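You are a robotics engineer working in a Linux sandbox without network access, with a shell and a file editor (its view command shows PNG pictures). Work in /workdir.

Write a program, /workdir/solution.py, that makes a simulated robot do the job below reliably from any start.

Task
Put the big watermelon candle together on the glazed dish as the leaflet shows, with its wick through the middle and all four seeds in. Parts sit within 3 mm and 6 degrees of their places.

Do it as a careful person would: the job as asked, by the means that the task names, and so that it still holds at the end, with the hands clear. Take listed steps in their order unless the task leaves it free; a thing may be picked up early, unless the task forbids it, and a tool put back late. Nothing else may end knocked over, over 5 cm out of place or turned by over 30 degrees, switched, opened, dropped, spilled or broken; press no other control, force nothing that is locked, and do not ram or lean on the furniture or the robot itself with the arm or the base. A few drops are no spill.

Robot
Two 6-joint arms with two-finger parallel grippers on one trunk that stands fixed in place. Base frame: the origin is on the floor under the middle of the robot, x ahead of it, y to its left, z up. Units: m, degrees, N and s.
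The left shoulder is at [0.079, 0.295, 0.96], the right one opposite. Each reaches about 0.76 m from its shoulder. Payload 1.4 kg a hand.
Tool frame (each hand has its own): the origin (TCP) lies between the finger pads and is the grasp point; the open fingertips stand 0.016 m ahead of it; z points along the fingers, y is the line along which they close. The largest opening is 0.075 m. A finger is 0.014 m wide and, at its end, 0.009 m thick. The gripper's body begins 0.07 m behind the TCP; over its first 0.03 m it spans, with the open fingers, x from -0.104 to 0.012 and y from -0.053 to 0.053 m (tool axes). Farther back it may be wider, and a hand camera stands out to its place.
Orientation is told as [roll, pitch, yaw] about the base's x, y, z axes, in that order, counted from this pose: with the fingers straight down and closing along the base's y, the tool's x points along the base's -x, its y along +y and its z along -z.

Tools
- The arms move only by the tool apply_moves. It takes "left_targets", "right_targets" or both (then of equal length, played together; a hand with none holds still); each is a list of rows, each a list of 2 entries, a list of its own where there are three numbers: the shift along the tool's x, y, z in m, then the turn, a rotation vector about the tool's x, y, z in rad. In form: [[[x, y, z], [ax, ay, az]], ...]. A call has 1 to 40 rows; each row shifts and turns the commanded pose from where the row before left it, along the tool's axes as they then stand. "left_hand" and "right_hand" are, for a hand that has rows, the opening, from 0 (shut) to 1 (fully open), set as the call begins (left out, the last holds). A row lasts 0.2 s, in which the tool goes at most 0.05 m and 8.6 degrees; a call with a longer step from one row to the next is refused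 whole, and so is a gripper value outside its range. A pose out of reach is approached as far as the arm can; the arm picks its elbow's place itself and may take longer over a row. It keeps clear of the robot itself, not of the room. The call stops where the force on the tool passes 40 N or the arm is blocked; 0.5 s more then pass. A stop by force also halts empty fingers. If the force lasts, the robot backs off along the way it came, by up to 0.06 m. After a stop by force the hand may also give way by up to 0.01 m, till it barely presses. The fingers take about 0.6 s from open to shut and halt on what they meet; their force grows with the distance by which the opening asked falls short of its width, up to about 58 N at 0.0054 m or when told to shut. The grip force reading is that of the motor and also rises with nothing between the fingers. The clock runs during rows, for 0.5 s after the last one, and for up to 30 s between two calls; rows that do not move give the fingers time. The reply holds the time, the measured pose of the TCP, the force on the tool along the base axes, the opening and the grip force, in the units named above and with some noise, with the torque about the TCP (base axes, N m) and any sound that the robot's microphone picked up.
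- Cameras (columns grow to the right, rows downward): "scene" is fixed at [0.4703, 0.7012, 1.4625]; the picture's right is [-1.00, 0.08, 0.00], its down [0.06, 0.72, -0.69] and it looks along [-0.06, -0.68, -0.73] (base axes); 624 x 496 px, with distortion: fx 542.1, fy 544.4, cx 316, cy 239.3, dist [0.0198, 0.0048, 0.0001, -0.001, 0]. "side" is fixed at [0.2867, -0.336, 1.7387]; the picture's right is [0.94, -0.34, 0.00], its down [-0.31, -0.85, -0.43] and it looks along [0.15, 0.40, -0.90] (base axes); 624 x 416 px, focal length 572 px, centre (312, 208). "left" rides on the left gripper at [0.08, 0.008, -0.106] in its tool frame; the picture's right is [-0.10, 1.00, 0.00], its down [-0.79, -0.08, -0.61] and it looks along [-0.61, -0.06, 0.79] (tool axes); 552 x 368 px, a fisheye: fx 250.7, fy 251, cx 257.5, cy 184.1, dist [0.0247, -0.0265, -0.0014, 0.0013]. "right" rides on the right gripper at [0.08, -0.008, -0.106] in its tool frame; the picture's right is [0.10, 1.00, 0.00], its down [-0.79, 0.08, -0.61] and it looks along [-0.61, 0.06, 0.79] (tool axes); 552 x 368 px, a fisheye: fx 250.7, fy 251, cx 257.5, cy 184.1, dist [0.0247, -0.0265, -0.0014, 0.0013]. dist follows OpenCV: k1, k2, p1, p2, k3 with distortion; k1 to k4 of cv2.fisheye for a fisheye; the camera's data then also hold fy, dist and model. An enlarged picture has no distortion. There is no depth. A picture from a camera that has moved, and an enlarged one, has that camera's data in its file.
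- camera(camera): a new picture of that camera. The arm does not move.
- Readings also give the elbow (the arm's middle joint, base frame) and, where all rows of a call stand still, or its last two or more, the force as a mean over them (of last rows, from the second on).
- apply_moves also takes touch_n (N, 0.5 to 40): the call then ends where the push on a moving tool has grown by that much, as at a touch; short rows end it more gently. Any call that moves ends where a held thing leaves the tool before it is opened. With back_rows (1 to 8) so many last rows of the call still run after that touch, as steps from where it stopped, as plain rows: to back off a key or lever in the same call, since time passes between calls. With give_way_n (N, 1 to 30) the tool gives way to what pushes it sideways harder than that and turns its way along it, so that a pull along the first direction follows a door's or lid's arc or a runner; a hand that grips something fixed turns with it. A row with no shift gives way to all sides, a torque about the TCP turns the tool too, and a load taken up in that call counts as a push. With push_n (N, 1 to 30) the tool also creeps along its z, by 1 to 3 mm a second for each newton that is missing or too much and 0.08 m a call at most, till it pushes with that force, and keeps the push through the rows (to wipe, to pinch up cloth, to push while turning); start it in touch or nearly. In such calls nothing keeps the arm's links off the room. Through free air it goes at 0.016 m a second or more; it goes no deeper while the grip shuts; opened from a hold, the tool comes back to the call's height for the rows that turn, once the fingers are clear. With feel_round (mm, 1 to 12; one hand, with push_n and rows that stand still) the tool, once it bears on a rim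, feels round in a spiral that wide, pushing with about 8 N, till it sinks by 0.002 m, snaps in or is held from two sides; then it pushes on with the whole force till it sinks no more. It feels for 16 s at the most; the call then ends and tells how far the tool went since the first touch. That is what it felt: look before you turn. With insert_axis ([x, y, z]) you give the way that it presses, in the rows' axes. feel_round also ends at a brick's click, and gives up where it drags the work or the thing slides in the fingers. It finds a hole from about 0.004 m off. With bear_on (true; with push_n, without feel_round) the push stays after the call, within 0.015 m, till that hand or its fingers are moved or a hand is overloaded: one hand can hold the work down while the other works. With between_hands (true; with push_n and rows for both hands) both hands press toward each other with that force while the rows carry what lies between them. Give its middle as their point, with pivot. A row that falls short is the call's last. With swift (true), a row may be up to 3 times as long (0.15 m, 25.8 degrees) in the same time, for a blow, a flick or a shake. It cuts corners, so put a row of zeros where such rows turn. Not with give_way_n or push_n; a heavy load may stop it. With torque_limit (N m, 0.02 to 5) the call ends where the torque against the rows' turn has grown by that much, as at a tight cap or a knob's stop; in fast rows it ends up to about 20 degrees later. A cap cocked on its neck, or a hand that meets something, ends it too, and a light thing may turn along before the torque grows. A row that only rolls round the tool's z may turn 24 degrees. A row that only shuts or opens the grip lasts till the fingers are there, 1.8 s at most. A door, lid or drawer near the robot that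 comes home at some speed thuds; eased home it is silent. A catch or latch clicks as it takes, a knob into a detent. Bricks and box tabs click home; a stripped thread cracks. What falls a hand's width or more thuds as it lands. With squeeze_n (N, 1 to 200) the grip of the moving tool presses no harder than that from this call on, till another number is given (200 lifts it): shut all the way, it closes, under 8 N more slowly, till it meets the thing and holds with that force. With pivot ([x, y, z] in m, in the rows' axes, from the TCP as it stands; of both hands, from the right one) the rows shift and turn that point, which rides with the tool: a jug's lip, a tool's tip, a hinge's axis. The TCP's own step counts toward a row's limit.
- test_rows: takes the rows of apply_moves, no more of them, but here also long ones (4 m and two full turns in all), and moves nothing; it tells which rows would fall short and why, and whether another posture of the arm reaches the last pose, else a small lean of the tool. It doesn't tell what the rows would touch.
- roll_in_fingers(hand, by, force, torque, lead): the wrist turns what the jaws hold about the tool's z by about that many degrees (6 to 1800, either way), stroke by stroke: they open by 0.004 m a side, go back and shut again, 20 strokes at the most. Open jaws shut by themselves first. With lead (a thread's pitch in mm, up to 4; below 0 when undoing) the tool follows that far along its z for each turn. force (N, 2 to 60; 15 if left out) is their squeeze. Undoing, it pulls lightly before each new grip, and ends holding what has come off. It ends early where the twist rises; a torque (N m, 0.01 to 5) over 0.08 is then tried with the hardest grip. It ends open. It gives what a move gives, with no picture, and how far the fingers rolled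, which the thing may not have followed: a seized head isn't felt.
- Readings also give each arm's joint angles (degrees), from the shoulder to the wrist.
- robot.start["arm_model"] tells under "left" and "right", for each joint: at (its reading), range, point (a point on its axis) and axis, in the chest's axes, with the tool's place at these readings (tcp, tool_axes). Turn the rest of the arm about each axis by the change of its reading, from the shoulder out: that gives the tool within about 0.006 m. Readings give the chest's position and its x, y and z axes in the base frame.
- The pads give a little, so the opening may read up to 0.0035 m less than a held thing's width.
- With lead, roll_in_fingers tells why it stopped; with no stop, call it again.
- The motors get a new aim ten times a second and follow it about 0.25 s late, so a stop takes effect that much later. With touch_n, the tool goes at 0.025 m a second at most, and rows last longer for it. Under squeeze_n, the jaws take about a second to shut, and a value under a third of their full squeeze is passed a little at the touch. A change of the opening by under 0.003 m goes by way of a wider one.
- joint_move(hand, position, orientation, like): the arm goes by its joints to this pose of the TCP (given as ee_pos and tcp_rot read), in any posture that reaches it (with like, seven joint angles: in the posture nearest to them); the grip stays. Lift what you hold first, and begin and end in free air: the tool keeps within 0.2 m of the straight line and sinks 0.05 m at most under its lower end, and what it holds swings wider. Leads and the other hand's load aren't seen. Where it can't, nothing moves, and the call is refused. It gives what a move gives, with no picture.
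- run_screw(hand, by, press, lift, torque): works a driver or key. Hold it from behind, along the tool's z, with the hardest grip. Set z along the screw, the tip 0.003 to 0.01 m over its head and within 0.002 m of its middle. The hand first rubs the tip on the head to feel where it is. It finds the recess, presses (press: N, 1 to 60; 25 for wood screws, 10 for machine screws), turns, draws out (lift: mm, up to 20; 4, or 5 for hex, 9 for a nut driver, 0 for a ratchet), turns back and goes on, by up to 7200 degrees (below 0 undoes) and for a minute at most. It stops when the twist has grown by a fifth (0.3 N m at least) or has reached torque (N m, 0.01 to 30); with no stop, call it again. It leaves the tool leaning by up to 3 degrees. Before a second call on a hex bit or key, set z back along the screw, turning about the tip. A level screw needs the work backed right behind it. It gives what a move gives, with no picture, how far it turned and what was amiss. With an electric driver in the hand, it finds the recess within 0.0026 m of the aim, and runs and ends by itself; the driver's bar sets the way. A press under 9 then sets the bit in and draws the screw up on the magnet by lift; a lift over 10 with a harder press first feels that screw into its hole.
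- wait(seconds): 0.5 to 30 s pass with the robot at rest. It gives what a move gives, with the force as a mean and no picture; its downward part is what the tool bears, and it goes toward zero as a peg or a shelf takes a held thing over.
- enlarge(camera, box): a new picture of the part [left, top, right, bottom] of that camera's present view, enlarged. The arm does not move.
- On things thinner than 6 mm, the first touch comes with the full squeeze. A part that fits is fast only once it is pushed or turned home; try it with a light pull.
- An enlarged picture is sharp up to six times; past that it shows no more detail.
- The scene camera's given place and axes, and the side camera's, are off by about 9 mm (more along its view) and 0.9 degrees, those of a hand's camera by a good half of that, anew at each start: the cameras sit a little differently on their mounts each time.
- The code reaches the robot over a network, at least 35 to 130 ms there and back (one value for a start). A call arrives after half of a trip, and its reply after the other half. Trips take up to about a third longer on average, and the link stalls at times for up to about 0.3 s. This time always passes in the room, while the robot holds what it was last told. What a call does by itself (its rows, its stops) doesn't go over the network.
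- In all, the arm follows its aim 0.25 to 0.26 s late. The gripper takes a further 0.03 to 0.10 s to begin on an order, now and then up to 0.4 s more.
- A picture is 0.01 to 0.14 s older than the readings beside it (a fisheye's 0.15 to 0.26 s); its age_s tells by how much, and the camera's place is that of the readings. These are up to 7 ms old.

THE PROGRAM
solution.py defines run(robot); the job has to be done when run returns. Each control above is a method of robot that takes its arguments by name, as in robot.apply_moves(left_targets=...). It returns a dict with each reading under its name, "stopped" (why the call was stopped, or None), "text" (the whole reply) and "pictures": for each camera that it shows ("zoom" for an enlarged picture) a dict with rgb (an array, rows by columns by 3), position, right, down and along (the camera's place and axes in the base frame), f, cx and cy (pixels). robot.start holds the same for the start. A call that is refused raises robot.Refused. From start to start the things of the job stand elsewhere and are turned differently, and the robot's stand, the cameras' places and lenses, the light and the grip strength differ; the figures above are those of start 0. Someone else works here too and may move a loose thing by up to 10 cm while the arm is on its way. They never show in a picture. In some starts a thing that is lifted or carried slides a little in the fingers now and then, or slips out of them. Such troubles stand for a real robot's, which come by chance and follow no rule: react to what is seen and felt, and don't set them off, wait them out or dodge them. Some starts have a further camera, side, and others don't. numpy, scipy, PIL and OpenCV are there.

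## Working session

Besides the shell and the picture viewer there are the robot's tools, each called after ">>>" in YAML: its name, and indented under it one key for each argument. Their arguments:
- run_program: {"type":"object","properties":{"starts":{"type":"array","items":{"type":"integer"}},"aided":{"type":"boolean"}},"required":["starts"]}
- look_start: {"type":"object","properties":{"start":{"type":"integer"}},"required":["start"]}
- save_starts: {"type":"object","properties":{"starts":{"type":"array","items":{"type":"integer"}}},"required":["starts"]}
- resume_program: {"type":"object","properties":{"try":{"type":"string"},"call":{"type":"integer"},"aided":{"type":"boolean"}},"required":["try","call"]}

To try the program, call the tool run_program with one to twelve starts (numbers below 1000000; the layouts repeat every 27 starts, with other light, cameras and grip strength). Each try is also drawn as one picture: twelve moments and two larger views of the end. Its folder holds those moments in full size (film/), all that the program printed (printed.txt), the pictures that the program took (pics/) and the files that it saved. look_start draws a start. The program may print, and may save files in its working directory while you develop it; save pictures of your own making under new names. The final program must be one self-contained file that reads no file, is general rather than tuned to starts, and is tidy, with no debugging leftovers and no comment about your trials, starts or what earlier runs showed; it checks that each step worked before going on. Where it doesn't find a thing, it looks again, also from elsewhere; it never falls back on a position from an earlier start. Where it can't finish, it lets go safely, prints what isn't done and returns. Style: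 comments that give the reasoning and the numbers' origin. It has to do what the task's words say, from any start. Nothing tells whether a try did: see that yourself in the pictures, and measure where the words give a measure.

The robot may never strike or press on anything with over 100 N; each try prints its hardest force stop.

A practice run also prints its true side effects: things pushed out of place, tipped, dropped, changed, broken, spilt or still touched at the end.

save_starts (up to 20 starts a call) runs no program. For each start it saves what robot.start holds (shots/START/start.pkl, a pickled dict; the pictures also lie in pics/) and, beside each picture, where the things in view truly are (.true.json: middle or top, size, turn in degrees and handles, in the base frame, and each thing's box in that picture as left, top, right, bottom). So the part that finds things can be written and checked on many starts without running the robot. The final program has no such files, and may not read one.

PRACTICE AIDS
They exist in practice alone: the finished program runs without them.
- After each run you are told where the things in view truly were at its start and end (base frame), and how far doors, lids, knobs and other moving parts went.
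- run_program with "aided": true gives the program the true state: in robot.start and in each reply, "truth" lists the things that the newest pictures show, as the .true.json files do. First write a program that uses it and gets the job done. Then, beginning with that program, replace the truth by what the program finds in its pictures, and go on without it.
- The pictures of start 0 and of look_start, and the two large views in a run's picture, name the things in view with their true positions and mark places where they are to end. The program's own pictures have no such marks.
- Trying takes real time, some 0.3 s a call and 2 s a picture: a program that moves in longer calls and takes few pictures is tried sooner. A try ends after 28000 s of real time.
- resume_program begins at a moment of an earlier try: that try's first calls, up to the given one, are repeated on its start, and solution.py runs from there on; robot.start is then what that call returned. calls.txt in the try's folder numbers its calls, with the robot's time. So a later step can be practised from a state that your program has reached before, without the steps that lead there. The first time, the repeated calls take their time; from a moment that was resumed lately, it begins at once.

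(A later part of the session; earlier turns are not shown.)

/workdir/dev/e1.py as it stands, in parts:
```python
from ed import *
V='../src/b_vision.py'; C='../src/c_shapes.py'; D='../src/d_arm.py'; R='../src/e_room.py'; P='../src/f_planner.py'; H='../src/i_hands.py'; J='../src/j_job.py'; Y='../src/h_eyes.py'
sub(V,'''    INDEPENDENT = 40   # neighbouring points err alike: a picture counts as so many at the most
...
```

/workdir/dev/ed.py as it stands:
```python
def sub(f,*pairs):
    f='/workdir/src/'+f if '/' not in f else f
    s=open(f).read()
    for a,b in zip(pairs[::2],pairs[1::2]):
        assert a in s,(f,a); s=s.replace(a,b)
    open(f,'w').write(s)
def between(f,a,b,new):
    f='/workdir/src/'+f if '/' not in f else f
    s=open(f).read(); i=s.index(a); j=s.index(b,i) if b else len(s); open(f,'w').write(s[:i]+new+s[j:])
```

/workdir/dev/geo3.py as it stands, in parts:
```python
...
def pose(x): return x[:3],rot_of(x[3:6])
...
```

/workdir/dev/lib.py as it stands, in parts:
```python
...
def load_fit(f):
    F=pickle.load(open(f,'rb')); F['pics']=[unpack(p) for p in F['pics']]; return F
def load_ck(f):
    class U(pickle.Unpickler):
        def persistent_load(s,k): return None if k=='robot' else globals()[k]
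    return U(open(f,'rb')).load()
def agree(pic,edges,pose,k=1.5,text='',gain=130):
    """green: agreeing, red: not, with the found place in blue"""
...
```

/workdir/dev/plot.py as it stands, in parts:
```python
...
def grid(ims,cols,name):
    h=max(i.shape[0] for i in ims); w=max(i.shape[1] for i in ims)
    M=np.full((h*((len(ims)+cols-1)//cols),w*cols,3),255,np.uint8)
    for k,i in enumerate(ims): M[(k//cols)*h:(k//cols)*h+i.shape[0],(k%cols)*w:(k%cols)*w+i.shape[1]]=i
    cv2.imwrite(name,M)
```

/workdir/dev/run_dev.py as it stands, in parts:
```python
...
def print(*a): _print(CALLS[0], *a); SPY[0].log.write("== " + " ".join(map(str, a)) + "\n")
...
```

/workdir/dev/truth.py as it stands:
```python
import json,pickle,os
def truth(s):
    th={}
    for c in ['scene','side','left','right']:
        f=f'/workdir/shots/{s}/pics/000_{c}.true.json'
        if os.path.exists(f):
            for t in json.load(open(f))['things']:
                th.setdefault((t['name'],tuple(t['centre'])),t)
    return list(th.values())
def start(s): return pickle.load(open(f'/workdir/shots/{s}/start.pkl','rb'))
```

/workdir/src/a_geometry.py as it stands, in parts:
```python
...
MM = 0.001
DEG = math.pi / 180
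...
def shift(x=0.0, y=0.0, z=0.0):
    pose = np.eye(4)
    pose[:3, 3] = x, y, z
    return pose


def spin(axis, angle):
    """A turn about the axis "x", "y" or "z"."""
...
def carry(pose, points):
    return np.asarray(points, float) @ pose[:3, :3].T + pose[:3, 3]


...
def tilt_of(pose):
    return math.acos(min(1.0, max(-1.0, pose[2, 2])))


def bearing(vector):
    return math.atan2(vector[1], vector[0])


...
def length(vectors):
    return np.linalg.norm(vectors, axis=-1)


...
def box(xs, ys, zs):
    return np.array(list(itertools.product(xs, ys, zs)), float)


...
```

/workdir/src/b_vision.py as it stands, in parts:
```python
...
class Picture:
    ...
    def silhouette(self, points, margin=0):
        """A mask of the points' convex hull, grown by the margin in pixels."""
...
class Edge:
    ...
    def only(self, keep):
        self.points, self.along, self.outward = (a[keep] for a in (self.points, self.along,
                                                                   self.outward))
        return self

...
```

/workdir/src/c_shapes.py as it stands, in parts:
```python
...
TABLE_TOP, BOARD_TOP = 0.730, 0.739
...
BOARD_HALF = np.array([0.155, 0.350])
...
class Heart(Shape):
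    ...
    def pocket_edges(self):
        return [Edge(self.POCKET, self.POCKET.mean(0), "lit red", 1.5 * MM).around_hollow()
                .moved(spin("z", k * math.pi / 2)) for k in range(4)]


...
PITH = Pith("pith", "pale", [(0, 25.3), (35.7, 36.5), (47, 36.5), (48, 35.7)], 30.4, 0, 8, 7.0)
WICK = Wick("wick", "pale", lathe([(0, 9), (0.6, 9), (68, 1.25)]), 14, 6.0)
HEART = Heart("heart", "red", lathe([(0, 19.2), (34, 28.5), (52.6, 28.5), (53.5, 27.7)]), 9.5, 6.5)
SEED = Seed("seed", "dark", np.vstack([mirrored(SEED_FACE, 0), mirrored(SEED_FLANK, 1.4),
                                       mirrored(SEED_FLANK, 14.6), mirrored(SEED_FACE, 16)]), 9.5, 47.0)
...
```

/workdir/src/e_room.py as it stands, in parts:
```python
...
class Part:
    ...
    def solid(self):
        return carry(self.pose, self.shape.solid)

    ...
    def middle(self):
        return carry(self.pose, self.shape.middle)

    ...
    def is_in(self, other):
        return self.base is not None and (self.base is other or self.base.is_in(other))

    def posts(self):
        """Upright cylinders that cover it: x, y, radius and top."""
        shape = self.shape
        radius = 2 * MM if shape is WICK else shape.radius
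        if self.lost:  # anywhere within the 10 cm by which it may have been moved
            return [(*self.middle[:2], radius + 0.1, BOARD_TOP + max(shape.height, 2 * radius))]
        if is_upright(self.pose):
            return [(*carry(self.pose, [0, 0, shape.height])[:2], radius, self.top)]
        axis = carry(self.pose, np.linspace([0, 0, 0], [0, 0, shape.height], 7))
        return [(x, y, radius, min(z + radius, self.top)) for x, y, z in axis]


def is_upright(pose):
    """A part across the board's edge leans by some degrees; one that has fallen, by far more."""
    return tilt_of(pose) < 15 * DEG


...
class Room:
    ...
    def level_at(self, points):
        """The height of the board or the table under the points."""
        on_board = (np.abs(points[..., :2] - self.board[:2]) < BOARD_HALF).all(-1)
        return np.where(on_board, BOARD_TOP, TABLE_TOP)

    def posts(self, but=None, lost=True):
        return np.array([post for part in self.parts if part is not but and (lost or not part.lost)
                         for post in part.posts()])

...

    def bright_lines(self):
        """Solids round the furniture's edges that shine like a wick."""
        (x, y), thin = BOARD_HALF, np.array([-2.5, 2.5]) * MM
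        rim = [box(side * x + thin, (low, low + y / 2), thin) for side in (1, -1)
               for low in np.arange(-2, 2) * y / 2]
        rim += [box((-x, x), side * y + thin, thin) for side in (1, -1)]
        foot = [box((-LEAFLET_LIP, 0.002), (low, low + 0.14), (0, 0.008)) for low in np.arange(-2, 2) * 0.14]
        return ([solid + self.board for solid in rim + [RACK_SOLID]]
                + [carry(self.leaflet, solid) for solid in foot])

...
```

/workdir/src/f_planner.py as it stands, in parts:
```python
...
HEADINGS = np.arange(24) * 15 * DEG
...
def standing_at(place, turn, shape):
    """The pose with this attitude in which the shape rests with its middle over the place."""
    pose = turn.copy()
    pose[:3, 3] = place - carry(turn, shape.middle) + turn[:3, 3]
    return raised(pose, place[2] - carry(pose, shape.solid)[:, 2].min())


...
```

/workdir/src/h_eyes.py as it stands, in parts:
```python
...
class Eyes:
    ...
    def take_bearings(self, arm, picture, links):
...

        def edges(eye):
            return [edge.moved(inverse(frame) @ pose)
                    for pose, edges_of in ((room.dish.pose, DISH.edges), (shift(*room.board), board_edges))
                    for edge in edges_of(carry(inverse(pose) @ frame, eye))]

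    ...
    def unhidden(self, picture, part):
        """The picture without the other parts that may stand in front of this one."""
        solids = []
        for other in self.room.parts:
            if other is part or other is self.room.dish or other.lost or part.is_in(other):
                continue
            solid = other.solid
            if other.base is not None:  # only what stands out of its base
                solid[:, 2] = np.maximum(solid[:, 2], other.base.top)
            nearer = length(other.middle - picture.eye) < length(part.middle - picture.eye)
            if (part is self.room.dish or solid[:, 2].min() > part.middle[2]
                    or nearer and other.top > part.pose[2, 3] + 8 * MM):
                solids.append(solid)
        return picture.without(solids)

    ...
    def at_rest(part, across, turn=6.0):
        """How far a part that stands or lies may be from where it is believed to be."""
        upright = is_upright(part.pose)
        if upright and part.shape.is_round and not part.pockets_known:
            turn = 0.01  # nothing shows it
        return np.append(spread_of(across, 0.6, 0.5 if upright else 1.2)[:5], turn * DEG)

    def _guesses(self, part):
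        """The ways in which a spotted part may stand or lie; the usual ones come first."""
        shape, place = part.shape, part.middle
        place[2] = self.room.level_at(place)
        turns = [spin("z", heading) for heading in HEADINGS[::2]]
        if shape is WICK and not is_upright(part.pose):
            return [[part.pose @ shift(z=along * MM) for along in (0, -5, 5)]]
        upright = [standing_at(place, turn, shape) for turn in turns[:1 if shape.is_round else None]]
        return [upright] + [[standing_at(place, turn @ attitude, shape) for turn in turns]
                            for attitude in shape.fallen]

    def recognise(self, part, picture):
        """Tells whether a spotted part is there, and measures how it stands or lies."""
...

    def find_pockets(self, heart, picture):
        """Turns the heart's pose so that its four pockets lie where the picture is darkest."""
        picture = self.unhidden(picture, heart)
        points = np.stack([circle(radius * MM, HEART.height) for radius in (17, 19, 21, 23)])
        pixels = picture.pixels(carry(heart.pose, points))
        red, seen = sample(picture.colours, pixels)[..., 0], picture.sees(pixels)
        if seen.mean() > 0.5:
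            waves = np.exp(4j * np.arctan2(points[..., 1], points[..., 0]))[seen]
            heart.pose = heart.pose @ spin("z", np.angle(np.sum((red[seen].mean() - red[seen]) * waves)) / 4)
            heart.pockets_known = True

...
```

View /tmp/m.png

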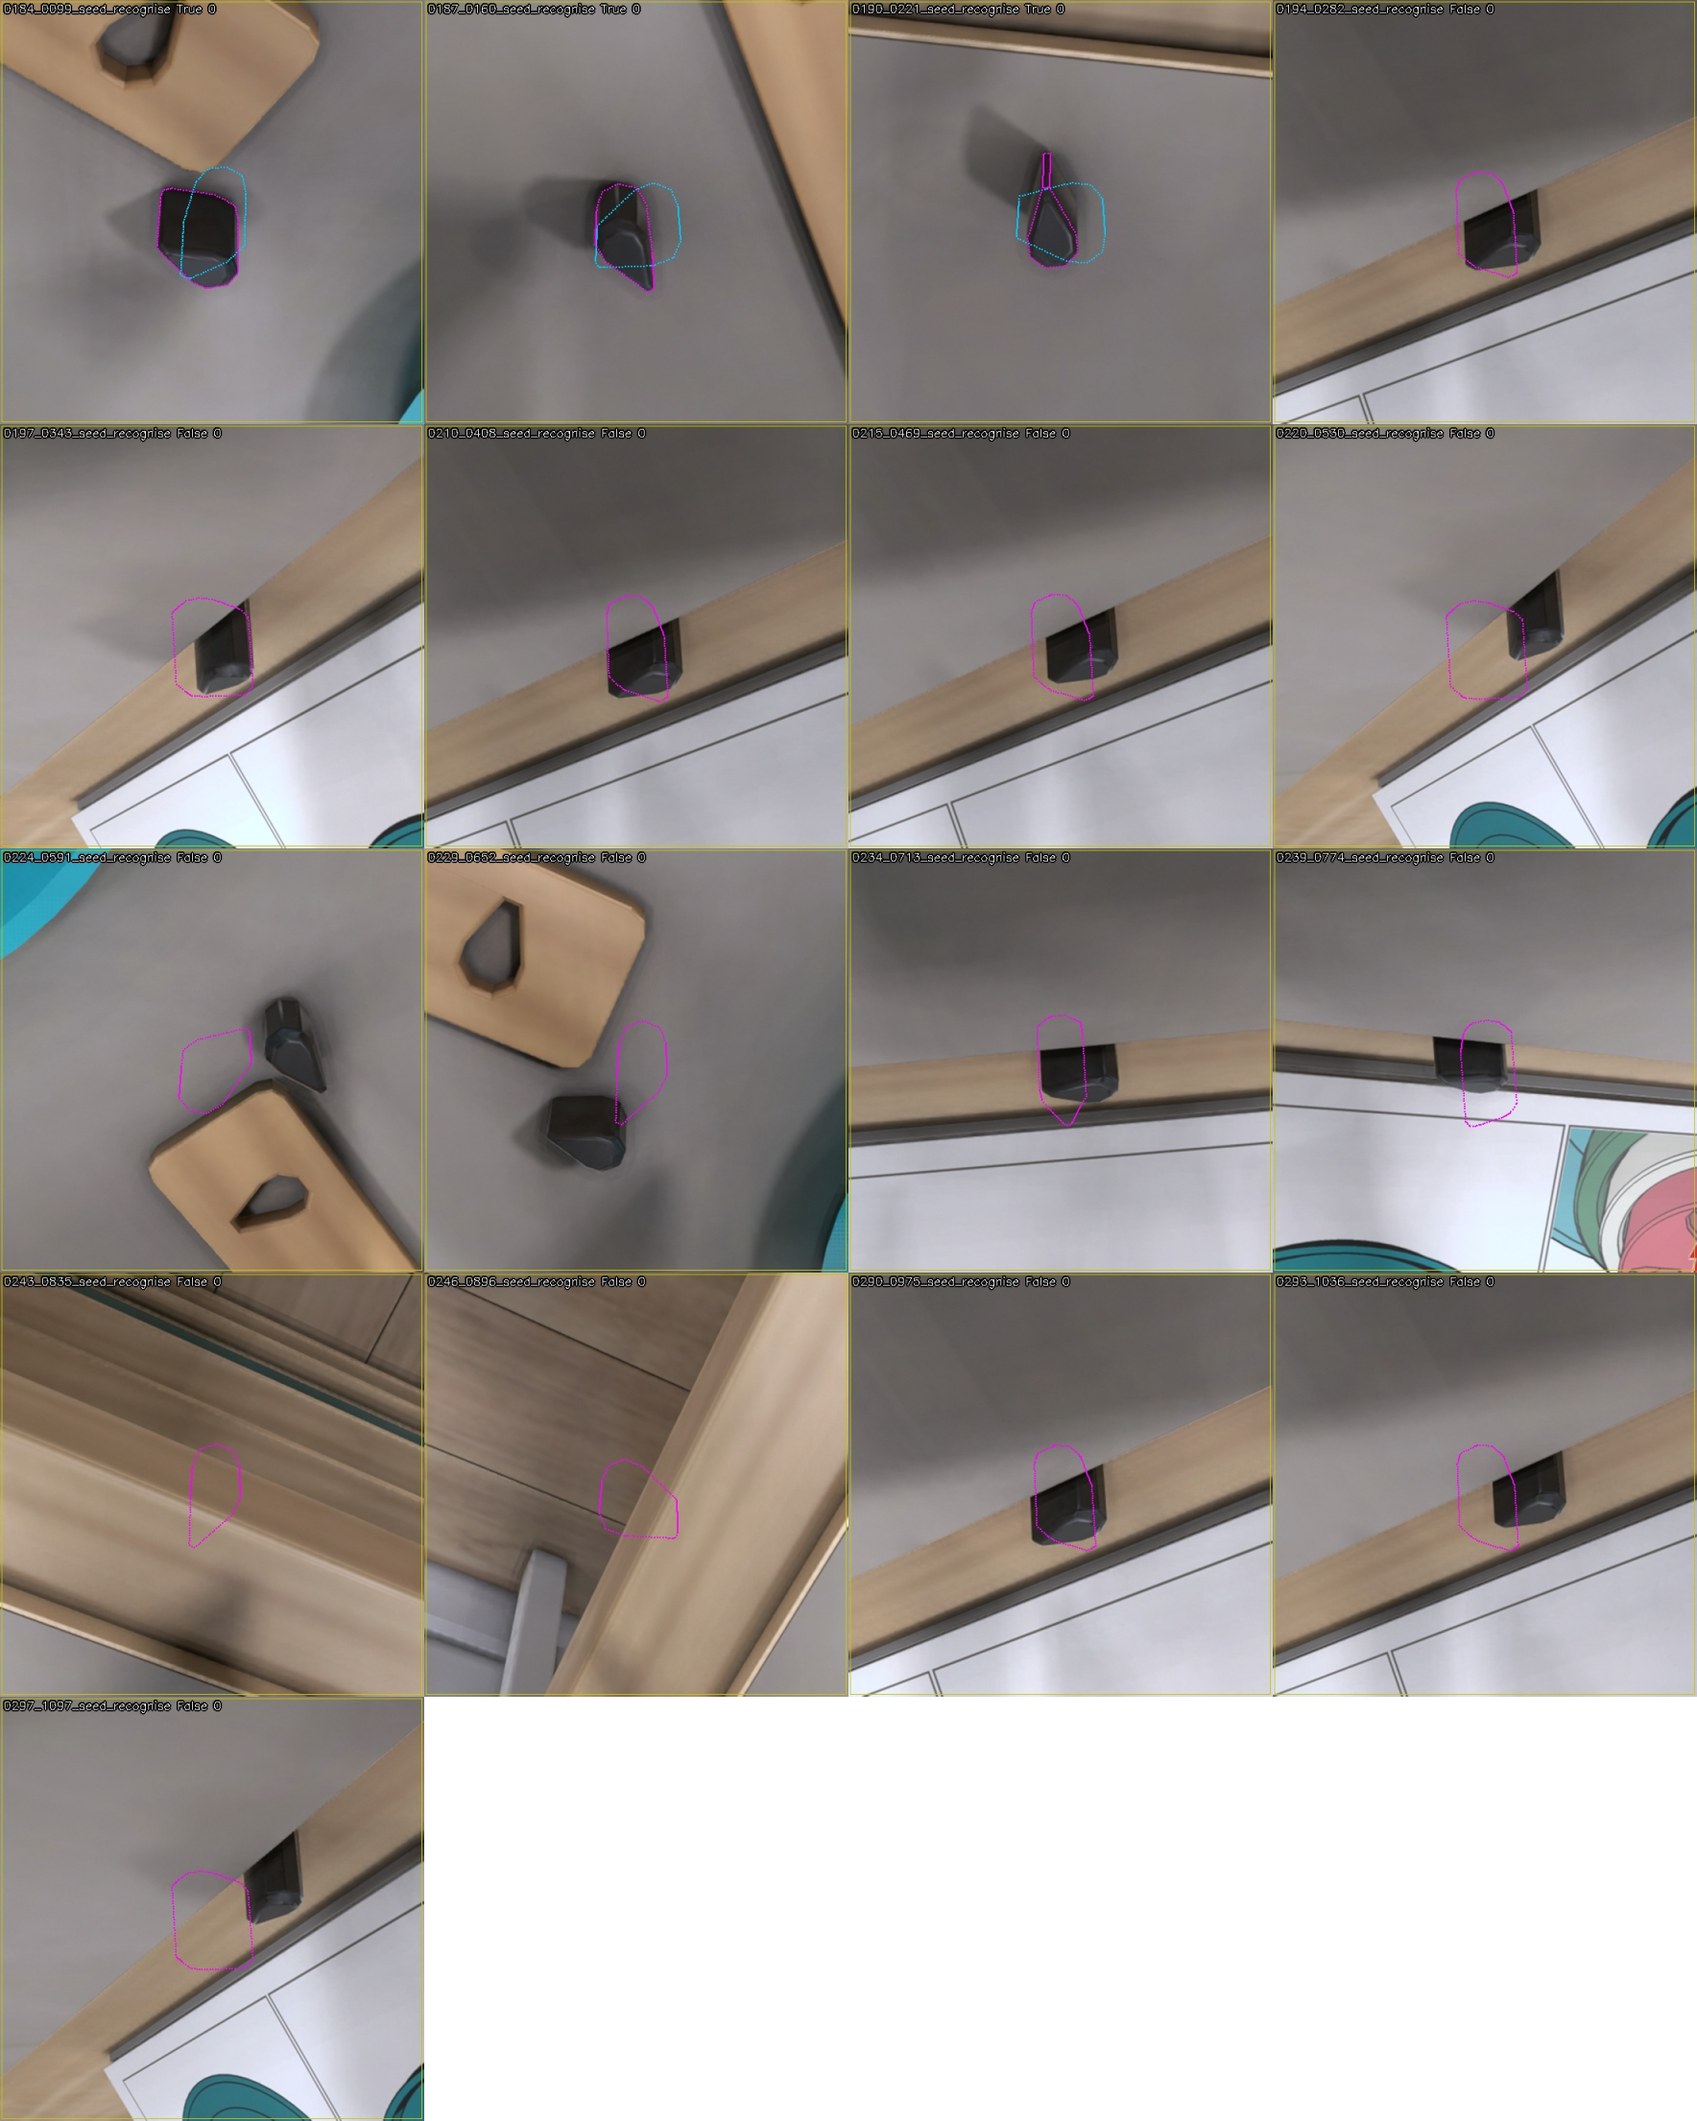

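```bash
cd /workdir && cat dev/ed.py && python3 - <<'E'
import sys; sys.path.insert(0,'dev')
from ed import *
sub('src/e_room.py','''    def bright_lines(self):''','''    def board_before(self, point, eye):
        """The piece of the board that may hide a point beside it from the eye, if there is one."""
        point, eye = point[:2] - self.board[:2], eye[:2] - self.board[:2]
        if not ((np.abs(point) > BOARD_HALF) & (eye * np.sign(point) < BOARD_HALF)).any():
            return []
        xs, ys = np.clip(point + [[-0.04], [0.04]], -BOARD_HALF, BOARD_HALF).T
        return [box(xs, ys, (0,)) + self.board]

    def bright_lines(self):''')
sub('src/h_eyes.py','''        """The picture without the other parts that may stand in front of this one."""
        solids = []
        for other in self.room.parts:
            if other is part or other is self.room.dish or other.lost or part.is_in(other):
                continue
''','''        """The picture without the things that may stand in front of this part."""
        dish = self.room.dish
        solids = self.room.board_before(part.middle, picture.eye) if part.pose[2, 3] < BOARD_TOP else []
        for other in self.room.parts:
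            if other is part or other.lost or part.is_in(other):
                continue
            if (other is dish or part.shape is WICK and other.base) and other.is_under(part):
                continue
''','''            if (part is self.room.dish or solid[:, 2].min() > part.middle[2]''','''            if (part is dish or solid[:, 2].min() > part.middle[2]''',
'''        def edges(eye):
            found = shape.edges(eye) + (shape.pocket_edges() if part.pockets_known else [])
            found = [edge.only(carry(guess, edge.points)[:, 2] > cover + 1.5 * MM) for edge in found]
            return''','''        bowls = [other for other in self.room.parts
                 if shape is WICK and other.shape is PITH and other.is_under(part)]

        def in_sight(points):
            free = points[:, 2] > cover + 1.5 * MM
            for bowl in bowls:  # what is down in it is seen only through its mouth
                depth = np.maximum(0, bowl.top - points[:, 2:])
                crossing = points + (picture.eye - points) * depth / (picture.eye[2] - points[:, 2:])
                free &= (depth[:, 0] == 0) | (length(crossing[:, :2] - bowl.pose[:2, 3]) < PITH.hollow - 1.5 * MM)
            return free

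        def edges(eye):
            found = shape.edges(eye) + (shape.pocket_edges() if part.pockets_known else [])
            found = [edge.only(in_sight(carry(guess, edge.points))) for edge in found]
            return''')
sub('src/e_room.py','''    def posts(self):
        """Upright''','''    def is_under(self, other):
        """Whether the other part's middle is within this one's girth."""
        return length(other.middle[:2] - self.middle[:2]) < self.shape.radius

    def posts(self):
        """Upright''')
E
cat > dev/r1.py <<'E'
from lib import *
import glob
job,_,T=load_ck(sorted(glob.glob('../runs/024_start26/ck_*.pkl'))[4])
ims=[]
for f in sorted(glob.glob('../runs/024_start26/fit_0[12]*seed_recognise.pkl')):
    F=load_fit(f); pic=F['pics'][0]
    part=Part(SEED,F['guess']); 
    job.room.parts=[p for p in job.room.parts if p.shape is not SEED]
    ok=job.eyes.recognise(part,pic)
    print(f[-32:],ok,part.pose[:3,3]/MM,tilt_of(part.pose)/DEG,bearing(part.pose[:,0])/DEG)
    ims.append(agree(job.eyes.unhidden(pic,part),SEED.edges,part.pose,.8,f[-28:-19]+str(ok)))
grid(ims[3:],5,'/tmp/m.png')
print([ (t['name'],t['centre'],t.get('turn')) for t in T if 'seed' in t['name']])
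E
cd dev && OMP_NUM_THREADS=1 python3 r1.py
```

```text
def sub(f,*pairs):
    f='/workdir/src/'+f if '/' not in f else f
    s=open(f).read()
    for a,b in zip(pairs[::2],pairs[1::2]):
        assert a in s,(f,a); s=s.replace(a,b)
    open(f,'w').write(s)
def between(f,a,b,new):
    f='/workdir/src/'+f if '/' not in f else f
    s=open(f).read(); i=s.index(a); j=s.index(b,i) if b else len(s); open(f,'w').write(s[:i]+new+s[j:])
fit_0184_0099_seed_recognise.pkl True [453.05   3.98 739.  ] 0.11505617018109933 -85.53733709768905
fit_0187_0160_seed_recognise.pkl True [ 471.8  -127.72  738.99] 0.3458755565607586 94.75087423776807
fit_0190_0221_seed_recognise.pkl True [ 512.82 -198.05  738.98] 0.3828639927140584 -78.00282934360884
fit_0194_0282_seed_recognise.pkl False [638.41  85.89 730.  ] 0.0 0.0
fit_0197_0343_seed_recognise.pkl False [638.41  85.89 730.  ] 0.0 0.0
fit_0210_0408_seed_recognise.pkl False [637.21  88.29 730.  ] 0.0 0.0
fit_0215_0469_seed_recognise.pkl False [627.61  90.69 739.  ] 0.0 0.0
fit_0220_0530_seed_recognise.pkl False [627.61  90.69 739.  ] 0.0 0.0
fit_0224_0591_seed_recognise.pkl False [438.01   9.09 739.  ] 0.0 0.0
fit_0229_0652_seed_recognise.pkl False [438.01   9.09 739.  ] 0.0 0.0
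fit_0234_0713_seed_recognise.pkl False [627.61  84.69 739.  ] 0.0 0.0
fit_0239_0774_seed_recognise.pkl False [627.61  84.69 739.  ] 0.0 0.0
fit_0243_0835_seed_recognise.pkl False [288.01 -20.91 730.  ] 0.0 0.0
fit_0246_0896_seed_recognise.pkl False [288.01 -20.91 730.  ] 0.0 0.0
fit_0290_0975_seed_recognise.pkl False [638.41  87.09 730.  ] 0.0 0.0
fit_0293_1036_seed_recognise.pkl False [627.61  85.89 739.  ] 0.0 0.0
fit_0297_1097_seed_recognise.pkl False [627.61  85.89 739.  ] 0.0 0.0
[('wax seed', [0.644, 0.09, 0.738], None), ('wax seed', [0.459, 0.007, 0.747], None), ('wax seed', [0.479, -0.126, 0.747], None), ('wax seed', [0.521, -0.196, 0.747], None)]
```

```bash
cd /workdir/dev && cat > r2.py <<'E'
from lib import *
import glob
job,_,T=load_ck(sorted(glob.glob('../runs/024_start26/ck_*.pkl'))[4])
ims=[]
job.room.parts=[p for p in job.room.parts if p.shape is not SEED]
print(job.room.board)
for f in sorted(glob.glob('../runs/024_start26/fit_019[47]*seed_recognise.pkl')+glob.glob('../runs/024_start26/fit_023[49]*seed_recognise.pkl')):
    F=load_fit(f); pic=F['pics'][0]
    part=Part(SEED,shift(.6384,.086,.73))
    res=[]
    for rank,gs in enumerate(job.eyes._guesses(part)):
        for g in gs:
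            fit=job.eyes.fit(part,pic,job.eyes.at_rest(Part(SEED,g),8,15),6*MM,g); res.append((fit.support,fit.seen,rank,fit.pose))
    res.sort(key=lambda r:-r[0])
    for r in res[:3]:
        print(f[-28:-19],r[:3],r[3][:3,3]/MM,bearing(r[3][:,0])/DEG)
        ims.append(agree(job.eyes.unhidden(pic,part),SEED.edges,r[3],2.,f"{r[0]:.2f} {r[1]} {r[2]}")[300:800,350:850])
grid(ims,3,'/tmp/m.png')
E
OMP_NUM_THREADS=1 python3 r2.py
```

```text
[0.48 0.13 0.74]
0194_0282 (np.float64(0.9863013698630136), 73, 0) [638.08  87.76 730.02] -93.64203014562513
0194_0282 (np.float64(0.9863013698630136), 73, 0) [638.07  87.77 730.03] -93.53019506885903
0194_0282 (np.float64(0.9863013698630136), 73, 0) [638.06  87.78 730.03] -93.43896384988089
0197_0343 (np.float64(0.9701492537313433), 67, 0) [637.02  89.75 729.98] -94.42024787460609
0197_0343 (np.float64(0.9701492537313433), 67, 0) [636.98  89.81 730.  ] -94.27319224255322
0197_0343 (np.float64(0.9701492537313433), 67, 0) [636.96  89.86 730.01] -94.15347819096075
0234_0713 (np.float64(1.0), 68, 0) [636.88  86.85 730.05] -94.00397587366247
0234_0713 (np.float64(1.0), 68, 0) [636.87  86.86 730.05] -93.90668418023512
0234_0713 (np.float64(1.0), 68, 0) [636.86  86.87 730.05] -93.80815215339491
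0239_0774 (np.float64(0.8548387096774194), 62, 0) [637.02  86.85 729.92] -91.9392481735587
0239_0774 (np.float64(0.8548387096774194), 62, 0) [637.14  86.93 729.89] -91.1760456629968
0239_0774 (np.float64(0.8125), 96, 2) [648.6   92.78 734.26] -66.0538093919692
```

View /tmp/m.png

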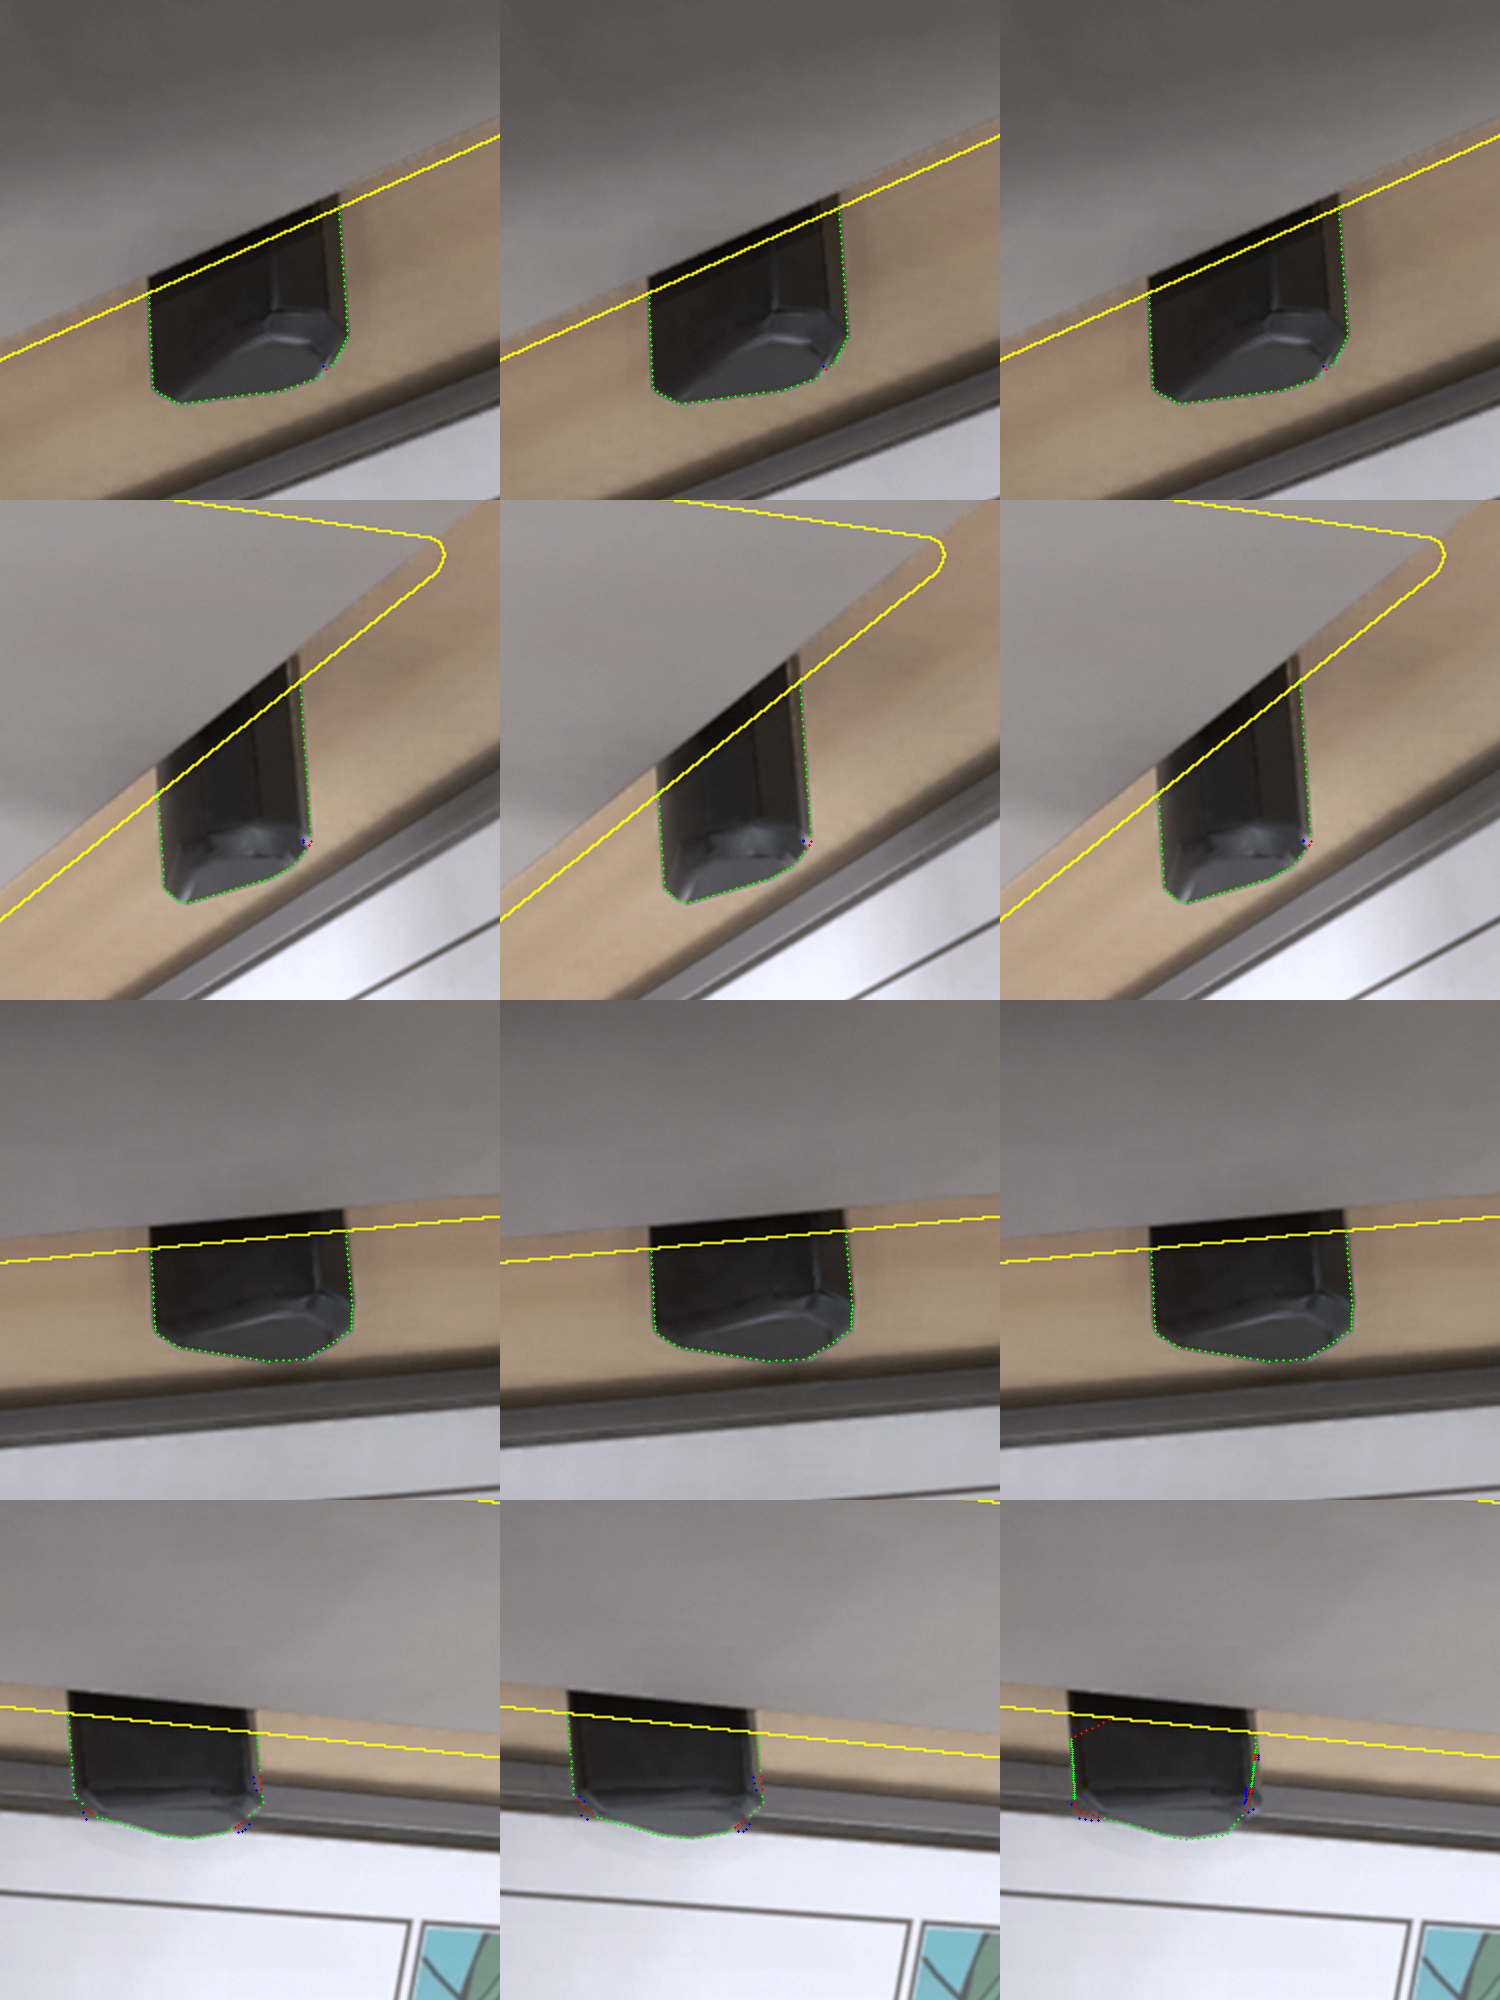

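```bash
cd /workdir && python3 - <<'E'
import sys; sys.path.insert(0,'dev')
from ed import *
between('h_eyes.py','    def _guesses(self, part):','    def find_pockets','''    def _guesses(self, part, eye):
        """The ways in which a spotted part may stand or lie; the usual ones come first."""
        shape, place = part.shape, part.middle
        if shape is WICK and not is_upright(part.pose):
            return [[part.pose @ shift(z=along * MM) for along in (0, -5, 5)]]
        # Near the board's edge it may be on the other level, along the same line of sight.
        level = place[2] = self.room.level_at(place)
        other = place + (eye - part.middle) * (TABLE_TOP + BOARD_TOP - 2 * level) / (eye - part.middle)[2]
        places = [place] + [other] * int(self.room.can_stand_at(other, 6 * MM))
        turns = [spin("z", heading) for heading in HEADINGS[::2]]
        attitudes = [turns[:1 if shape.is_round else None]] + [
            [turn @ attitude for turn in turns] for attitude in shape.fallen]
        return [[standing_at(place, turn, shape) for place in places for turn in each]
                for each in attitudes]

    def recognise(self, part, picture):
        """Tells whether a spotted part is there, and measures how it stands or lies."""
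        shape, spotted, best = part.shape, part.pose, None
        part.pockets_known = False
        for rank, guesses in enumerate(self._guesses(part, picture.eye)):
            for part.pose in guesses:
                fit = self.fit(part, picture, self.at_rest(part, 8, 15),
                               min(0.025, 3 * MM + 0.4 * shape.radius))
                fit.support -= 0.04 * min(rank, 2)
                part.pose = fit.pose
                if not self.room.can_stand_at(np.append(part.middle[:2], part.solid[:, 2].min()), 3 * MM):
                    fit.support -= 0.1
                if fit.seen >= 30 and (best is None or fit.support > best.support):
                    best = fit
            if best is not None and best.support > 0.85:
                break
        found = best is not None and best.support > 0.68
        part.pose = best.pose if found else spotted
        if found and shape is SEED:  # the rack's holes have its outline, but are twice as light
            inside = picture.silhouette(part.solid) > self.unhidden(picture, part).hidden
            found = np.percentile(picture.colours[inside, 1], 70) < 0.7
        if found and shape is HEART and is_upright(part.pose):
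            self.find_pockets(part, picture)
        part.pose, part.checked = part.pose if found else spotted, found
        return found

''')
sub('e_room.py','''    def posts(self, but=None''','''    def can_stand_at(self, point, play):
        """Whether the ground is at the point's height somewhere within the play round it."""
        near = point + box((-play, play), (-play, play), (0,))
        return (np.abs(self.level_at(near) - point[2]) < 4 * MM).any()

    def posts(self, but=None''')
E
cd dev && OMP_NUM_THREADS=1 python3 r1.py
```

```text
fit_0184_0099_seed_recognise.pkl True [453.05   3.98 739.  ] 0.11505617018109933 -85.53733709768905
fit_0187_0160_seed_recognise.pkl True [ 471.8  -127.72  738.99] 0.3458755565607586 94.75087423776807
fit_0190_0221_seed_recognise.pkl True [ 512.82 -198.05  738.98] 0.3828639927140584 -78.00282934360884
fit_0194_0282_seed_recognise.pkl True [638.08  87.76 730.02] 0.09826687947393996 -93.63764836254546
fit_0197_0343_seed_recognise.pkl True [637.01  89.75 729.98] 0.10689029653443943 -94.44172716173514
fit_0210_0408_seed_recognise.pkl True [637.09  88.2  730.01] 0.12444387610156764 -93.6272008184967
fit_0215_0469_seed_recognise.pkl True [637.02  87.24 729.99] 0.14374415946648184 -93.64410638364801
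fit_0220_0530_seed_recognise.pkl False [627.61  90.69 739.  ] 0.0 0.0
fit_0224_0591_seed_recognise.pkl False [438.01   9.09 739.  ] 0.0 0.0
fit_0229_0652_seed_recognise.pkl False [438.01   9.09 739.  ] 0.0 0.0
fit_0234_0713_seed_recognise.pkl True [636.58  87.47 730.04] 0.22267836490076393 71.19208266062653
fit_0239_0774_seed_recognise.pkl True [637.68  87.18 729.68] 0.23501154516300832 -91.64262062864373
fit_0243_0835_seed_recognise.pkl False [288.01 -20.91 730.  ] 0.0 0.0
fit_0246_0896_seed_recognise.pkl False [288.01 -20.91 730.  ] 0.0 0.0
fit_0290_0975_seed_recognise.pkl True [637.24  86.87 730.03] 0.09861097123503532 -93.68172589492752
fit_0293_1036_seed_recognise.pkl True [637.68  87.14 730.  ] 0.07611392016019865 -93.55827739849826
fit_0297_1097_seed_recognise.pkl False [627.61  85.89 739.  ] 0.0 0.0
[('wax seed', [0.644, 0.09, 0.738], None), ('wax seed', [0.459, 0.007, 0.747], None), ('wax seed', [0.479, -0.126, 0.747], None), ('wax seed', [0.521, -0.196, 0.747], None)]
```

```bash
cd /workdir && python3 - <<'E'
import sys; sys.path.insert(0,'dev')
from ed import *
between('h_eyes.py','    def recognise(self, part, picture):','        if found and shape is SEED:','''    def _best_guess(self, part, picture):
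        fits = []
        for rank, guesses in enumerate(self._guesses(part, picture.eye)):
            for part.pose in guesses:
                fit = self.fit(part, picture, self.at_rest(part, 8, 15),
                               min(0.025, 3 * MM + 0.4 * part.shape.radius))
                part.pose = fit.pose
                grounded = self.room.can_stand_at(np.append(part.middle[:2], part.solid[:, 2].min()), 3 * MM)
                fit.support = (fit.seen >= 30) * fit.support - 0.04 * min(rank, 2) - 0.1 * (not grounded)
                fits.append(fit)
            if max(map(support_of, fits)) > 0.85:
                break
        return max(fits, key=support_of)

    def recognise(self, part, picture):
        """Tells whether a spotted part is there, and measures how it stands or lies."""
        shape, spotted = part.shape, part.pose
        part.pockets_known = False
        best = self._best_guess(part, picture)
        if 0.3 < best.support < 0.93:  # from a truer place, a guess that was lost may do better
            part.pose = best.pose
            best = max(best, self._best_guess(part, picture), key=support_of)
        part.pose, found = best.pose, best.support > 0.68
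''')
E
cd dev && time OMP_NUM_THREADS=1 python3 r1.py; cat s8.py; cat s2.py | head -50
```

```text
fit_0184_0099_seed_recognise.pkl True [453.05   3.98 739.  ] 0.11505617018109933 -85.53733709768905
fit_0187_0160_seed_recognise.pkl True [ 471.78 -127.76  738.99] 0.4281938215518658 94.84184908472928
fit_0190_0221_seed_recognise.pkl True [ 512.82 -198.05  738.98] 0.3828639927140584 -78.00282934360884
fit_0194_0282_seed_recognise.pkl True [638.08  87.76 730.02] 0.09826687947393996 -93.63764836254546
fit_0197_0343_seed_recognise.pkl True [637.01  89.75 729.98] 0.10689029653443943 -94.44172716173514
fit_0210_0408_seed_recognise.pkl True [637.09  88.2  730.01] 0.12444387610156764 -93.6272008184967
fit_0215_0469_seed_recognise.pkl True [637.02  87.24 729.99] 0.14374415946648184 -93.64410638364801
fit_0220_0530_seed_recognise.pkl False [627.61  90.69 739.  ] 0.0 0.0
fit_0224_0591_seed_recognise.pkl False [438.01   9.09 739.  ] 0.0 0.0
fit_0229_0652_seed_recognise.pkl True [451.69   5.24 738.98] 0.824394278292342 -86.0813186395035
fit_0234_0713_seed_recognise.pkl True [636.85  86.85 730.07] 0.42870899276567276 -94.00538494363374
fit_0239_0774_seed_recognise.pkl True [637.68  87.18 729.68] 0.23501154516300832 -91.64262062864373
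fit_0243_0835_seed_recognise.pkl False [288.01 -20.91 730.  ] 0.0 0.0
fit_0246_0896_seed_recognise.pkl False [288.01 -20.91 730.  ] 0.0 0.0
fit_0290_0975_seed_recognise.pkl True [637.24  86.87 730.03] 0.09861097123503532 -93.68172589492752
fit_0293_1036_seed_recognise.pkl True [637.68  87.14 730.  ] 0.07611392016019865 -93.55827739849826
fit_0297_1097_seed_recognise.pkl False [627.61  85.89 739.  ] 0.0 0.0
[('wax seed', [0.644, 0.09, 0.738], None), ('wax seed', [0.459, 0.007, 0.747], None), ('wax seed', [0.479, -0.126, 0.747], None), ('wax seed', [0.521, -0.196, 0.747], None)]
from lib import *
for f in sorted(glob.glob('../runs/02*/fit_*seed_recognise.pkl')):
    F=load_fit(f); p=F['pics'][0]
    if not F['ok']: continue
    m=(p.silhouette(carry(F['pose'],SEED.solid))>0)&(p.hidden==0)
    c=p.colours[m]; b=c.max(1)
    T=[t for t in F['truth'] if 'seed' in t['name']]
    d=min([length(np.array(t['centre'])-carry(F['pose'],SEED.middle)) for t in T],default=1)
    print(f[8:36],f'{tilt_of(F["pose"])/DEG:3.0f} d{d/MM:4.0f}',np.percentile(b,[10,25,50,75]), np.median(c,0))
from lib import *
from scipy.optimize import least_squares
fs=[f for r in ('1','3','4') for f in sorted(glob.glob(f'../runs/019_start{r}/fit_*seed_re*.pkl')+glob.glob(f'../runs/019_start{r}/fit_*seed__refit.pkl'))]
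S=[]
for f in fs:
    R=f.split('/')[2]; d=load_survey(f'../runs/{R}/survey.pkl')[3] if 'R0' not in globals() or R!=R0 else d; R0=R
    F=load_fit(f); p=F['pics'][0]; m=carry(F['pose'],SEED.middle)-d
    ts=[t for t in F['truth'] if 'seed' in t['name']]
    if not ts: continue
    t=min(ts,key=lambda t:length(m-t['centre']))
    if t['tilt']>1 or length(m-t['centre'])>.008 or t['centre'][2]>.76: continue
    g=shift(*(np.array(t['centre'])+d-[0,0,.008]))@spin('z',t['yaw']*DEG+math.pi)
    S.append([f,p,g])
pickle.dump([[f,pack(p),g] for f,p,g in S],open('seeds.pkl','wb'))
def solid(v):
    fl=[(v[0],v[1]),(v[2],v[4]),(v[3],v[4]),(v[5],v[6])]
    def face(s,ix): return [(x*s[0]+s[2],y*s[1]) for x,y in fl]
    return np.vstack([mirrored(face(v[7:10],0),0),mirrored(fl,v[10]),mirrored(fl,16-v[11]),mirrored(face(v[12:15],0),16)])
v0=np.array([7.35,.6,-1.7,-5,4,-7.35,1.66, .8,.7,0, 2,.9, .88,.78,0]); sd=np.array([.3,.3,.5,.5,.2,.3,.4,.15,.15,.6,1.5,.4,.08,.08,.3])
v=v0.copy(); poses=[g for f,p,g in S]
for it in range(4):
    so=solid(v); ed=lambda eye:[outline(so,eye,'dark',.5*MM)]; obs=[]
    for i,(f,p,g) in enumerate(S):
        fit=max((Fit([p],ed,nudged(g,[dx*MM,dy*MM,0,0,0,0]),np.array([2*MM,2*MM,1e-5,1e-5,1e-5,2*DEG]),1.2*MM) for dx,dy in ((0,0),(1,0),(-1,0),(0,1),(0,-1))),key=lambda f:f.support) if it==0 else Fit([p],ed,poses[i],np.array([2*MM,2*MM,1e-5,1e-5,1e-5,2*DEG]),.8*MM)
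        poses[i]=fit.pose; pts,n,pl,found=find_edges(p,fit.pose,ed(carry(inverse(fit.pose),p.eye))[0],6); obs.append((pl[found],fit.support))
    def res(x):
        so=solid(x[:15]); out=[(x[:15]-v0)/sd*1.5]
        for i,(f,p,g) in enumerate(S):
            e=x[15+4*i:19+4*i]; po=nudged(poses[i],[e[0]*MM,e[1]*MM,e[2]*MM,0,0,e[3]*DEG]); uv=p.pixels(carry(po,so)); h=uv[cv2.convexHull(uv.astype(np.float32),returnPoints=False)[:,0]]
            s=np.roll(h,-1,0)-h; nn=unit(s)[:,::-1]*[1,-1]; nn*=np.sign(np.sum(nn*(h-h.mean(0)),1))[:,None]
            out+=[((obs[i][0][:,None]-h)*nn).sum(-1).max(1),[e[2]/.3,gap(g,po)[5]/DEG/.6]]
        return np.concatenate(out)
    r=least_squares(res,np.append(v,np.zeros(4*len(S))),loss='cauchy',f_scale=1,max_nfev=12); v=r.x[:15]
    print(v,np.mean([o[1] for o in obs]),np.median(np.abs(r.fun)))
print(solid(v)[[0,1,2,3,8,9,10,11,16,24,25,26,27]]/MM)
so=solid(v); ims=[]
for (f,p,g),po in zip(S,poses):
    im=show(p,[(ed,po)],1,'',gain=260,mask=False); c=p.pixels(carry(po,SEED.middle)).astype(int)
    ims.append(cv2.copyMakeBorder(im,200,200,200,200,0)[c[1]+200-140:c[1]+340,c[0]+200-90:c[0]+290])
grid(ims[:24],8,'/tmp/m.png'); print(np.array([o[1] for o in obs]))
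real	1m31.456s
user	1m29.294s
sys	0m0.159s
```

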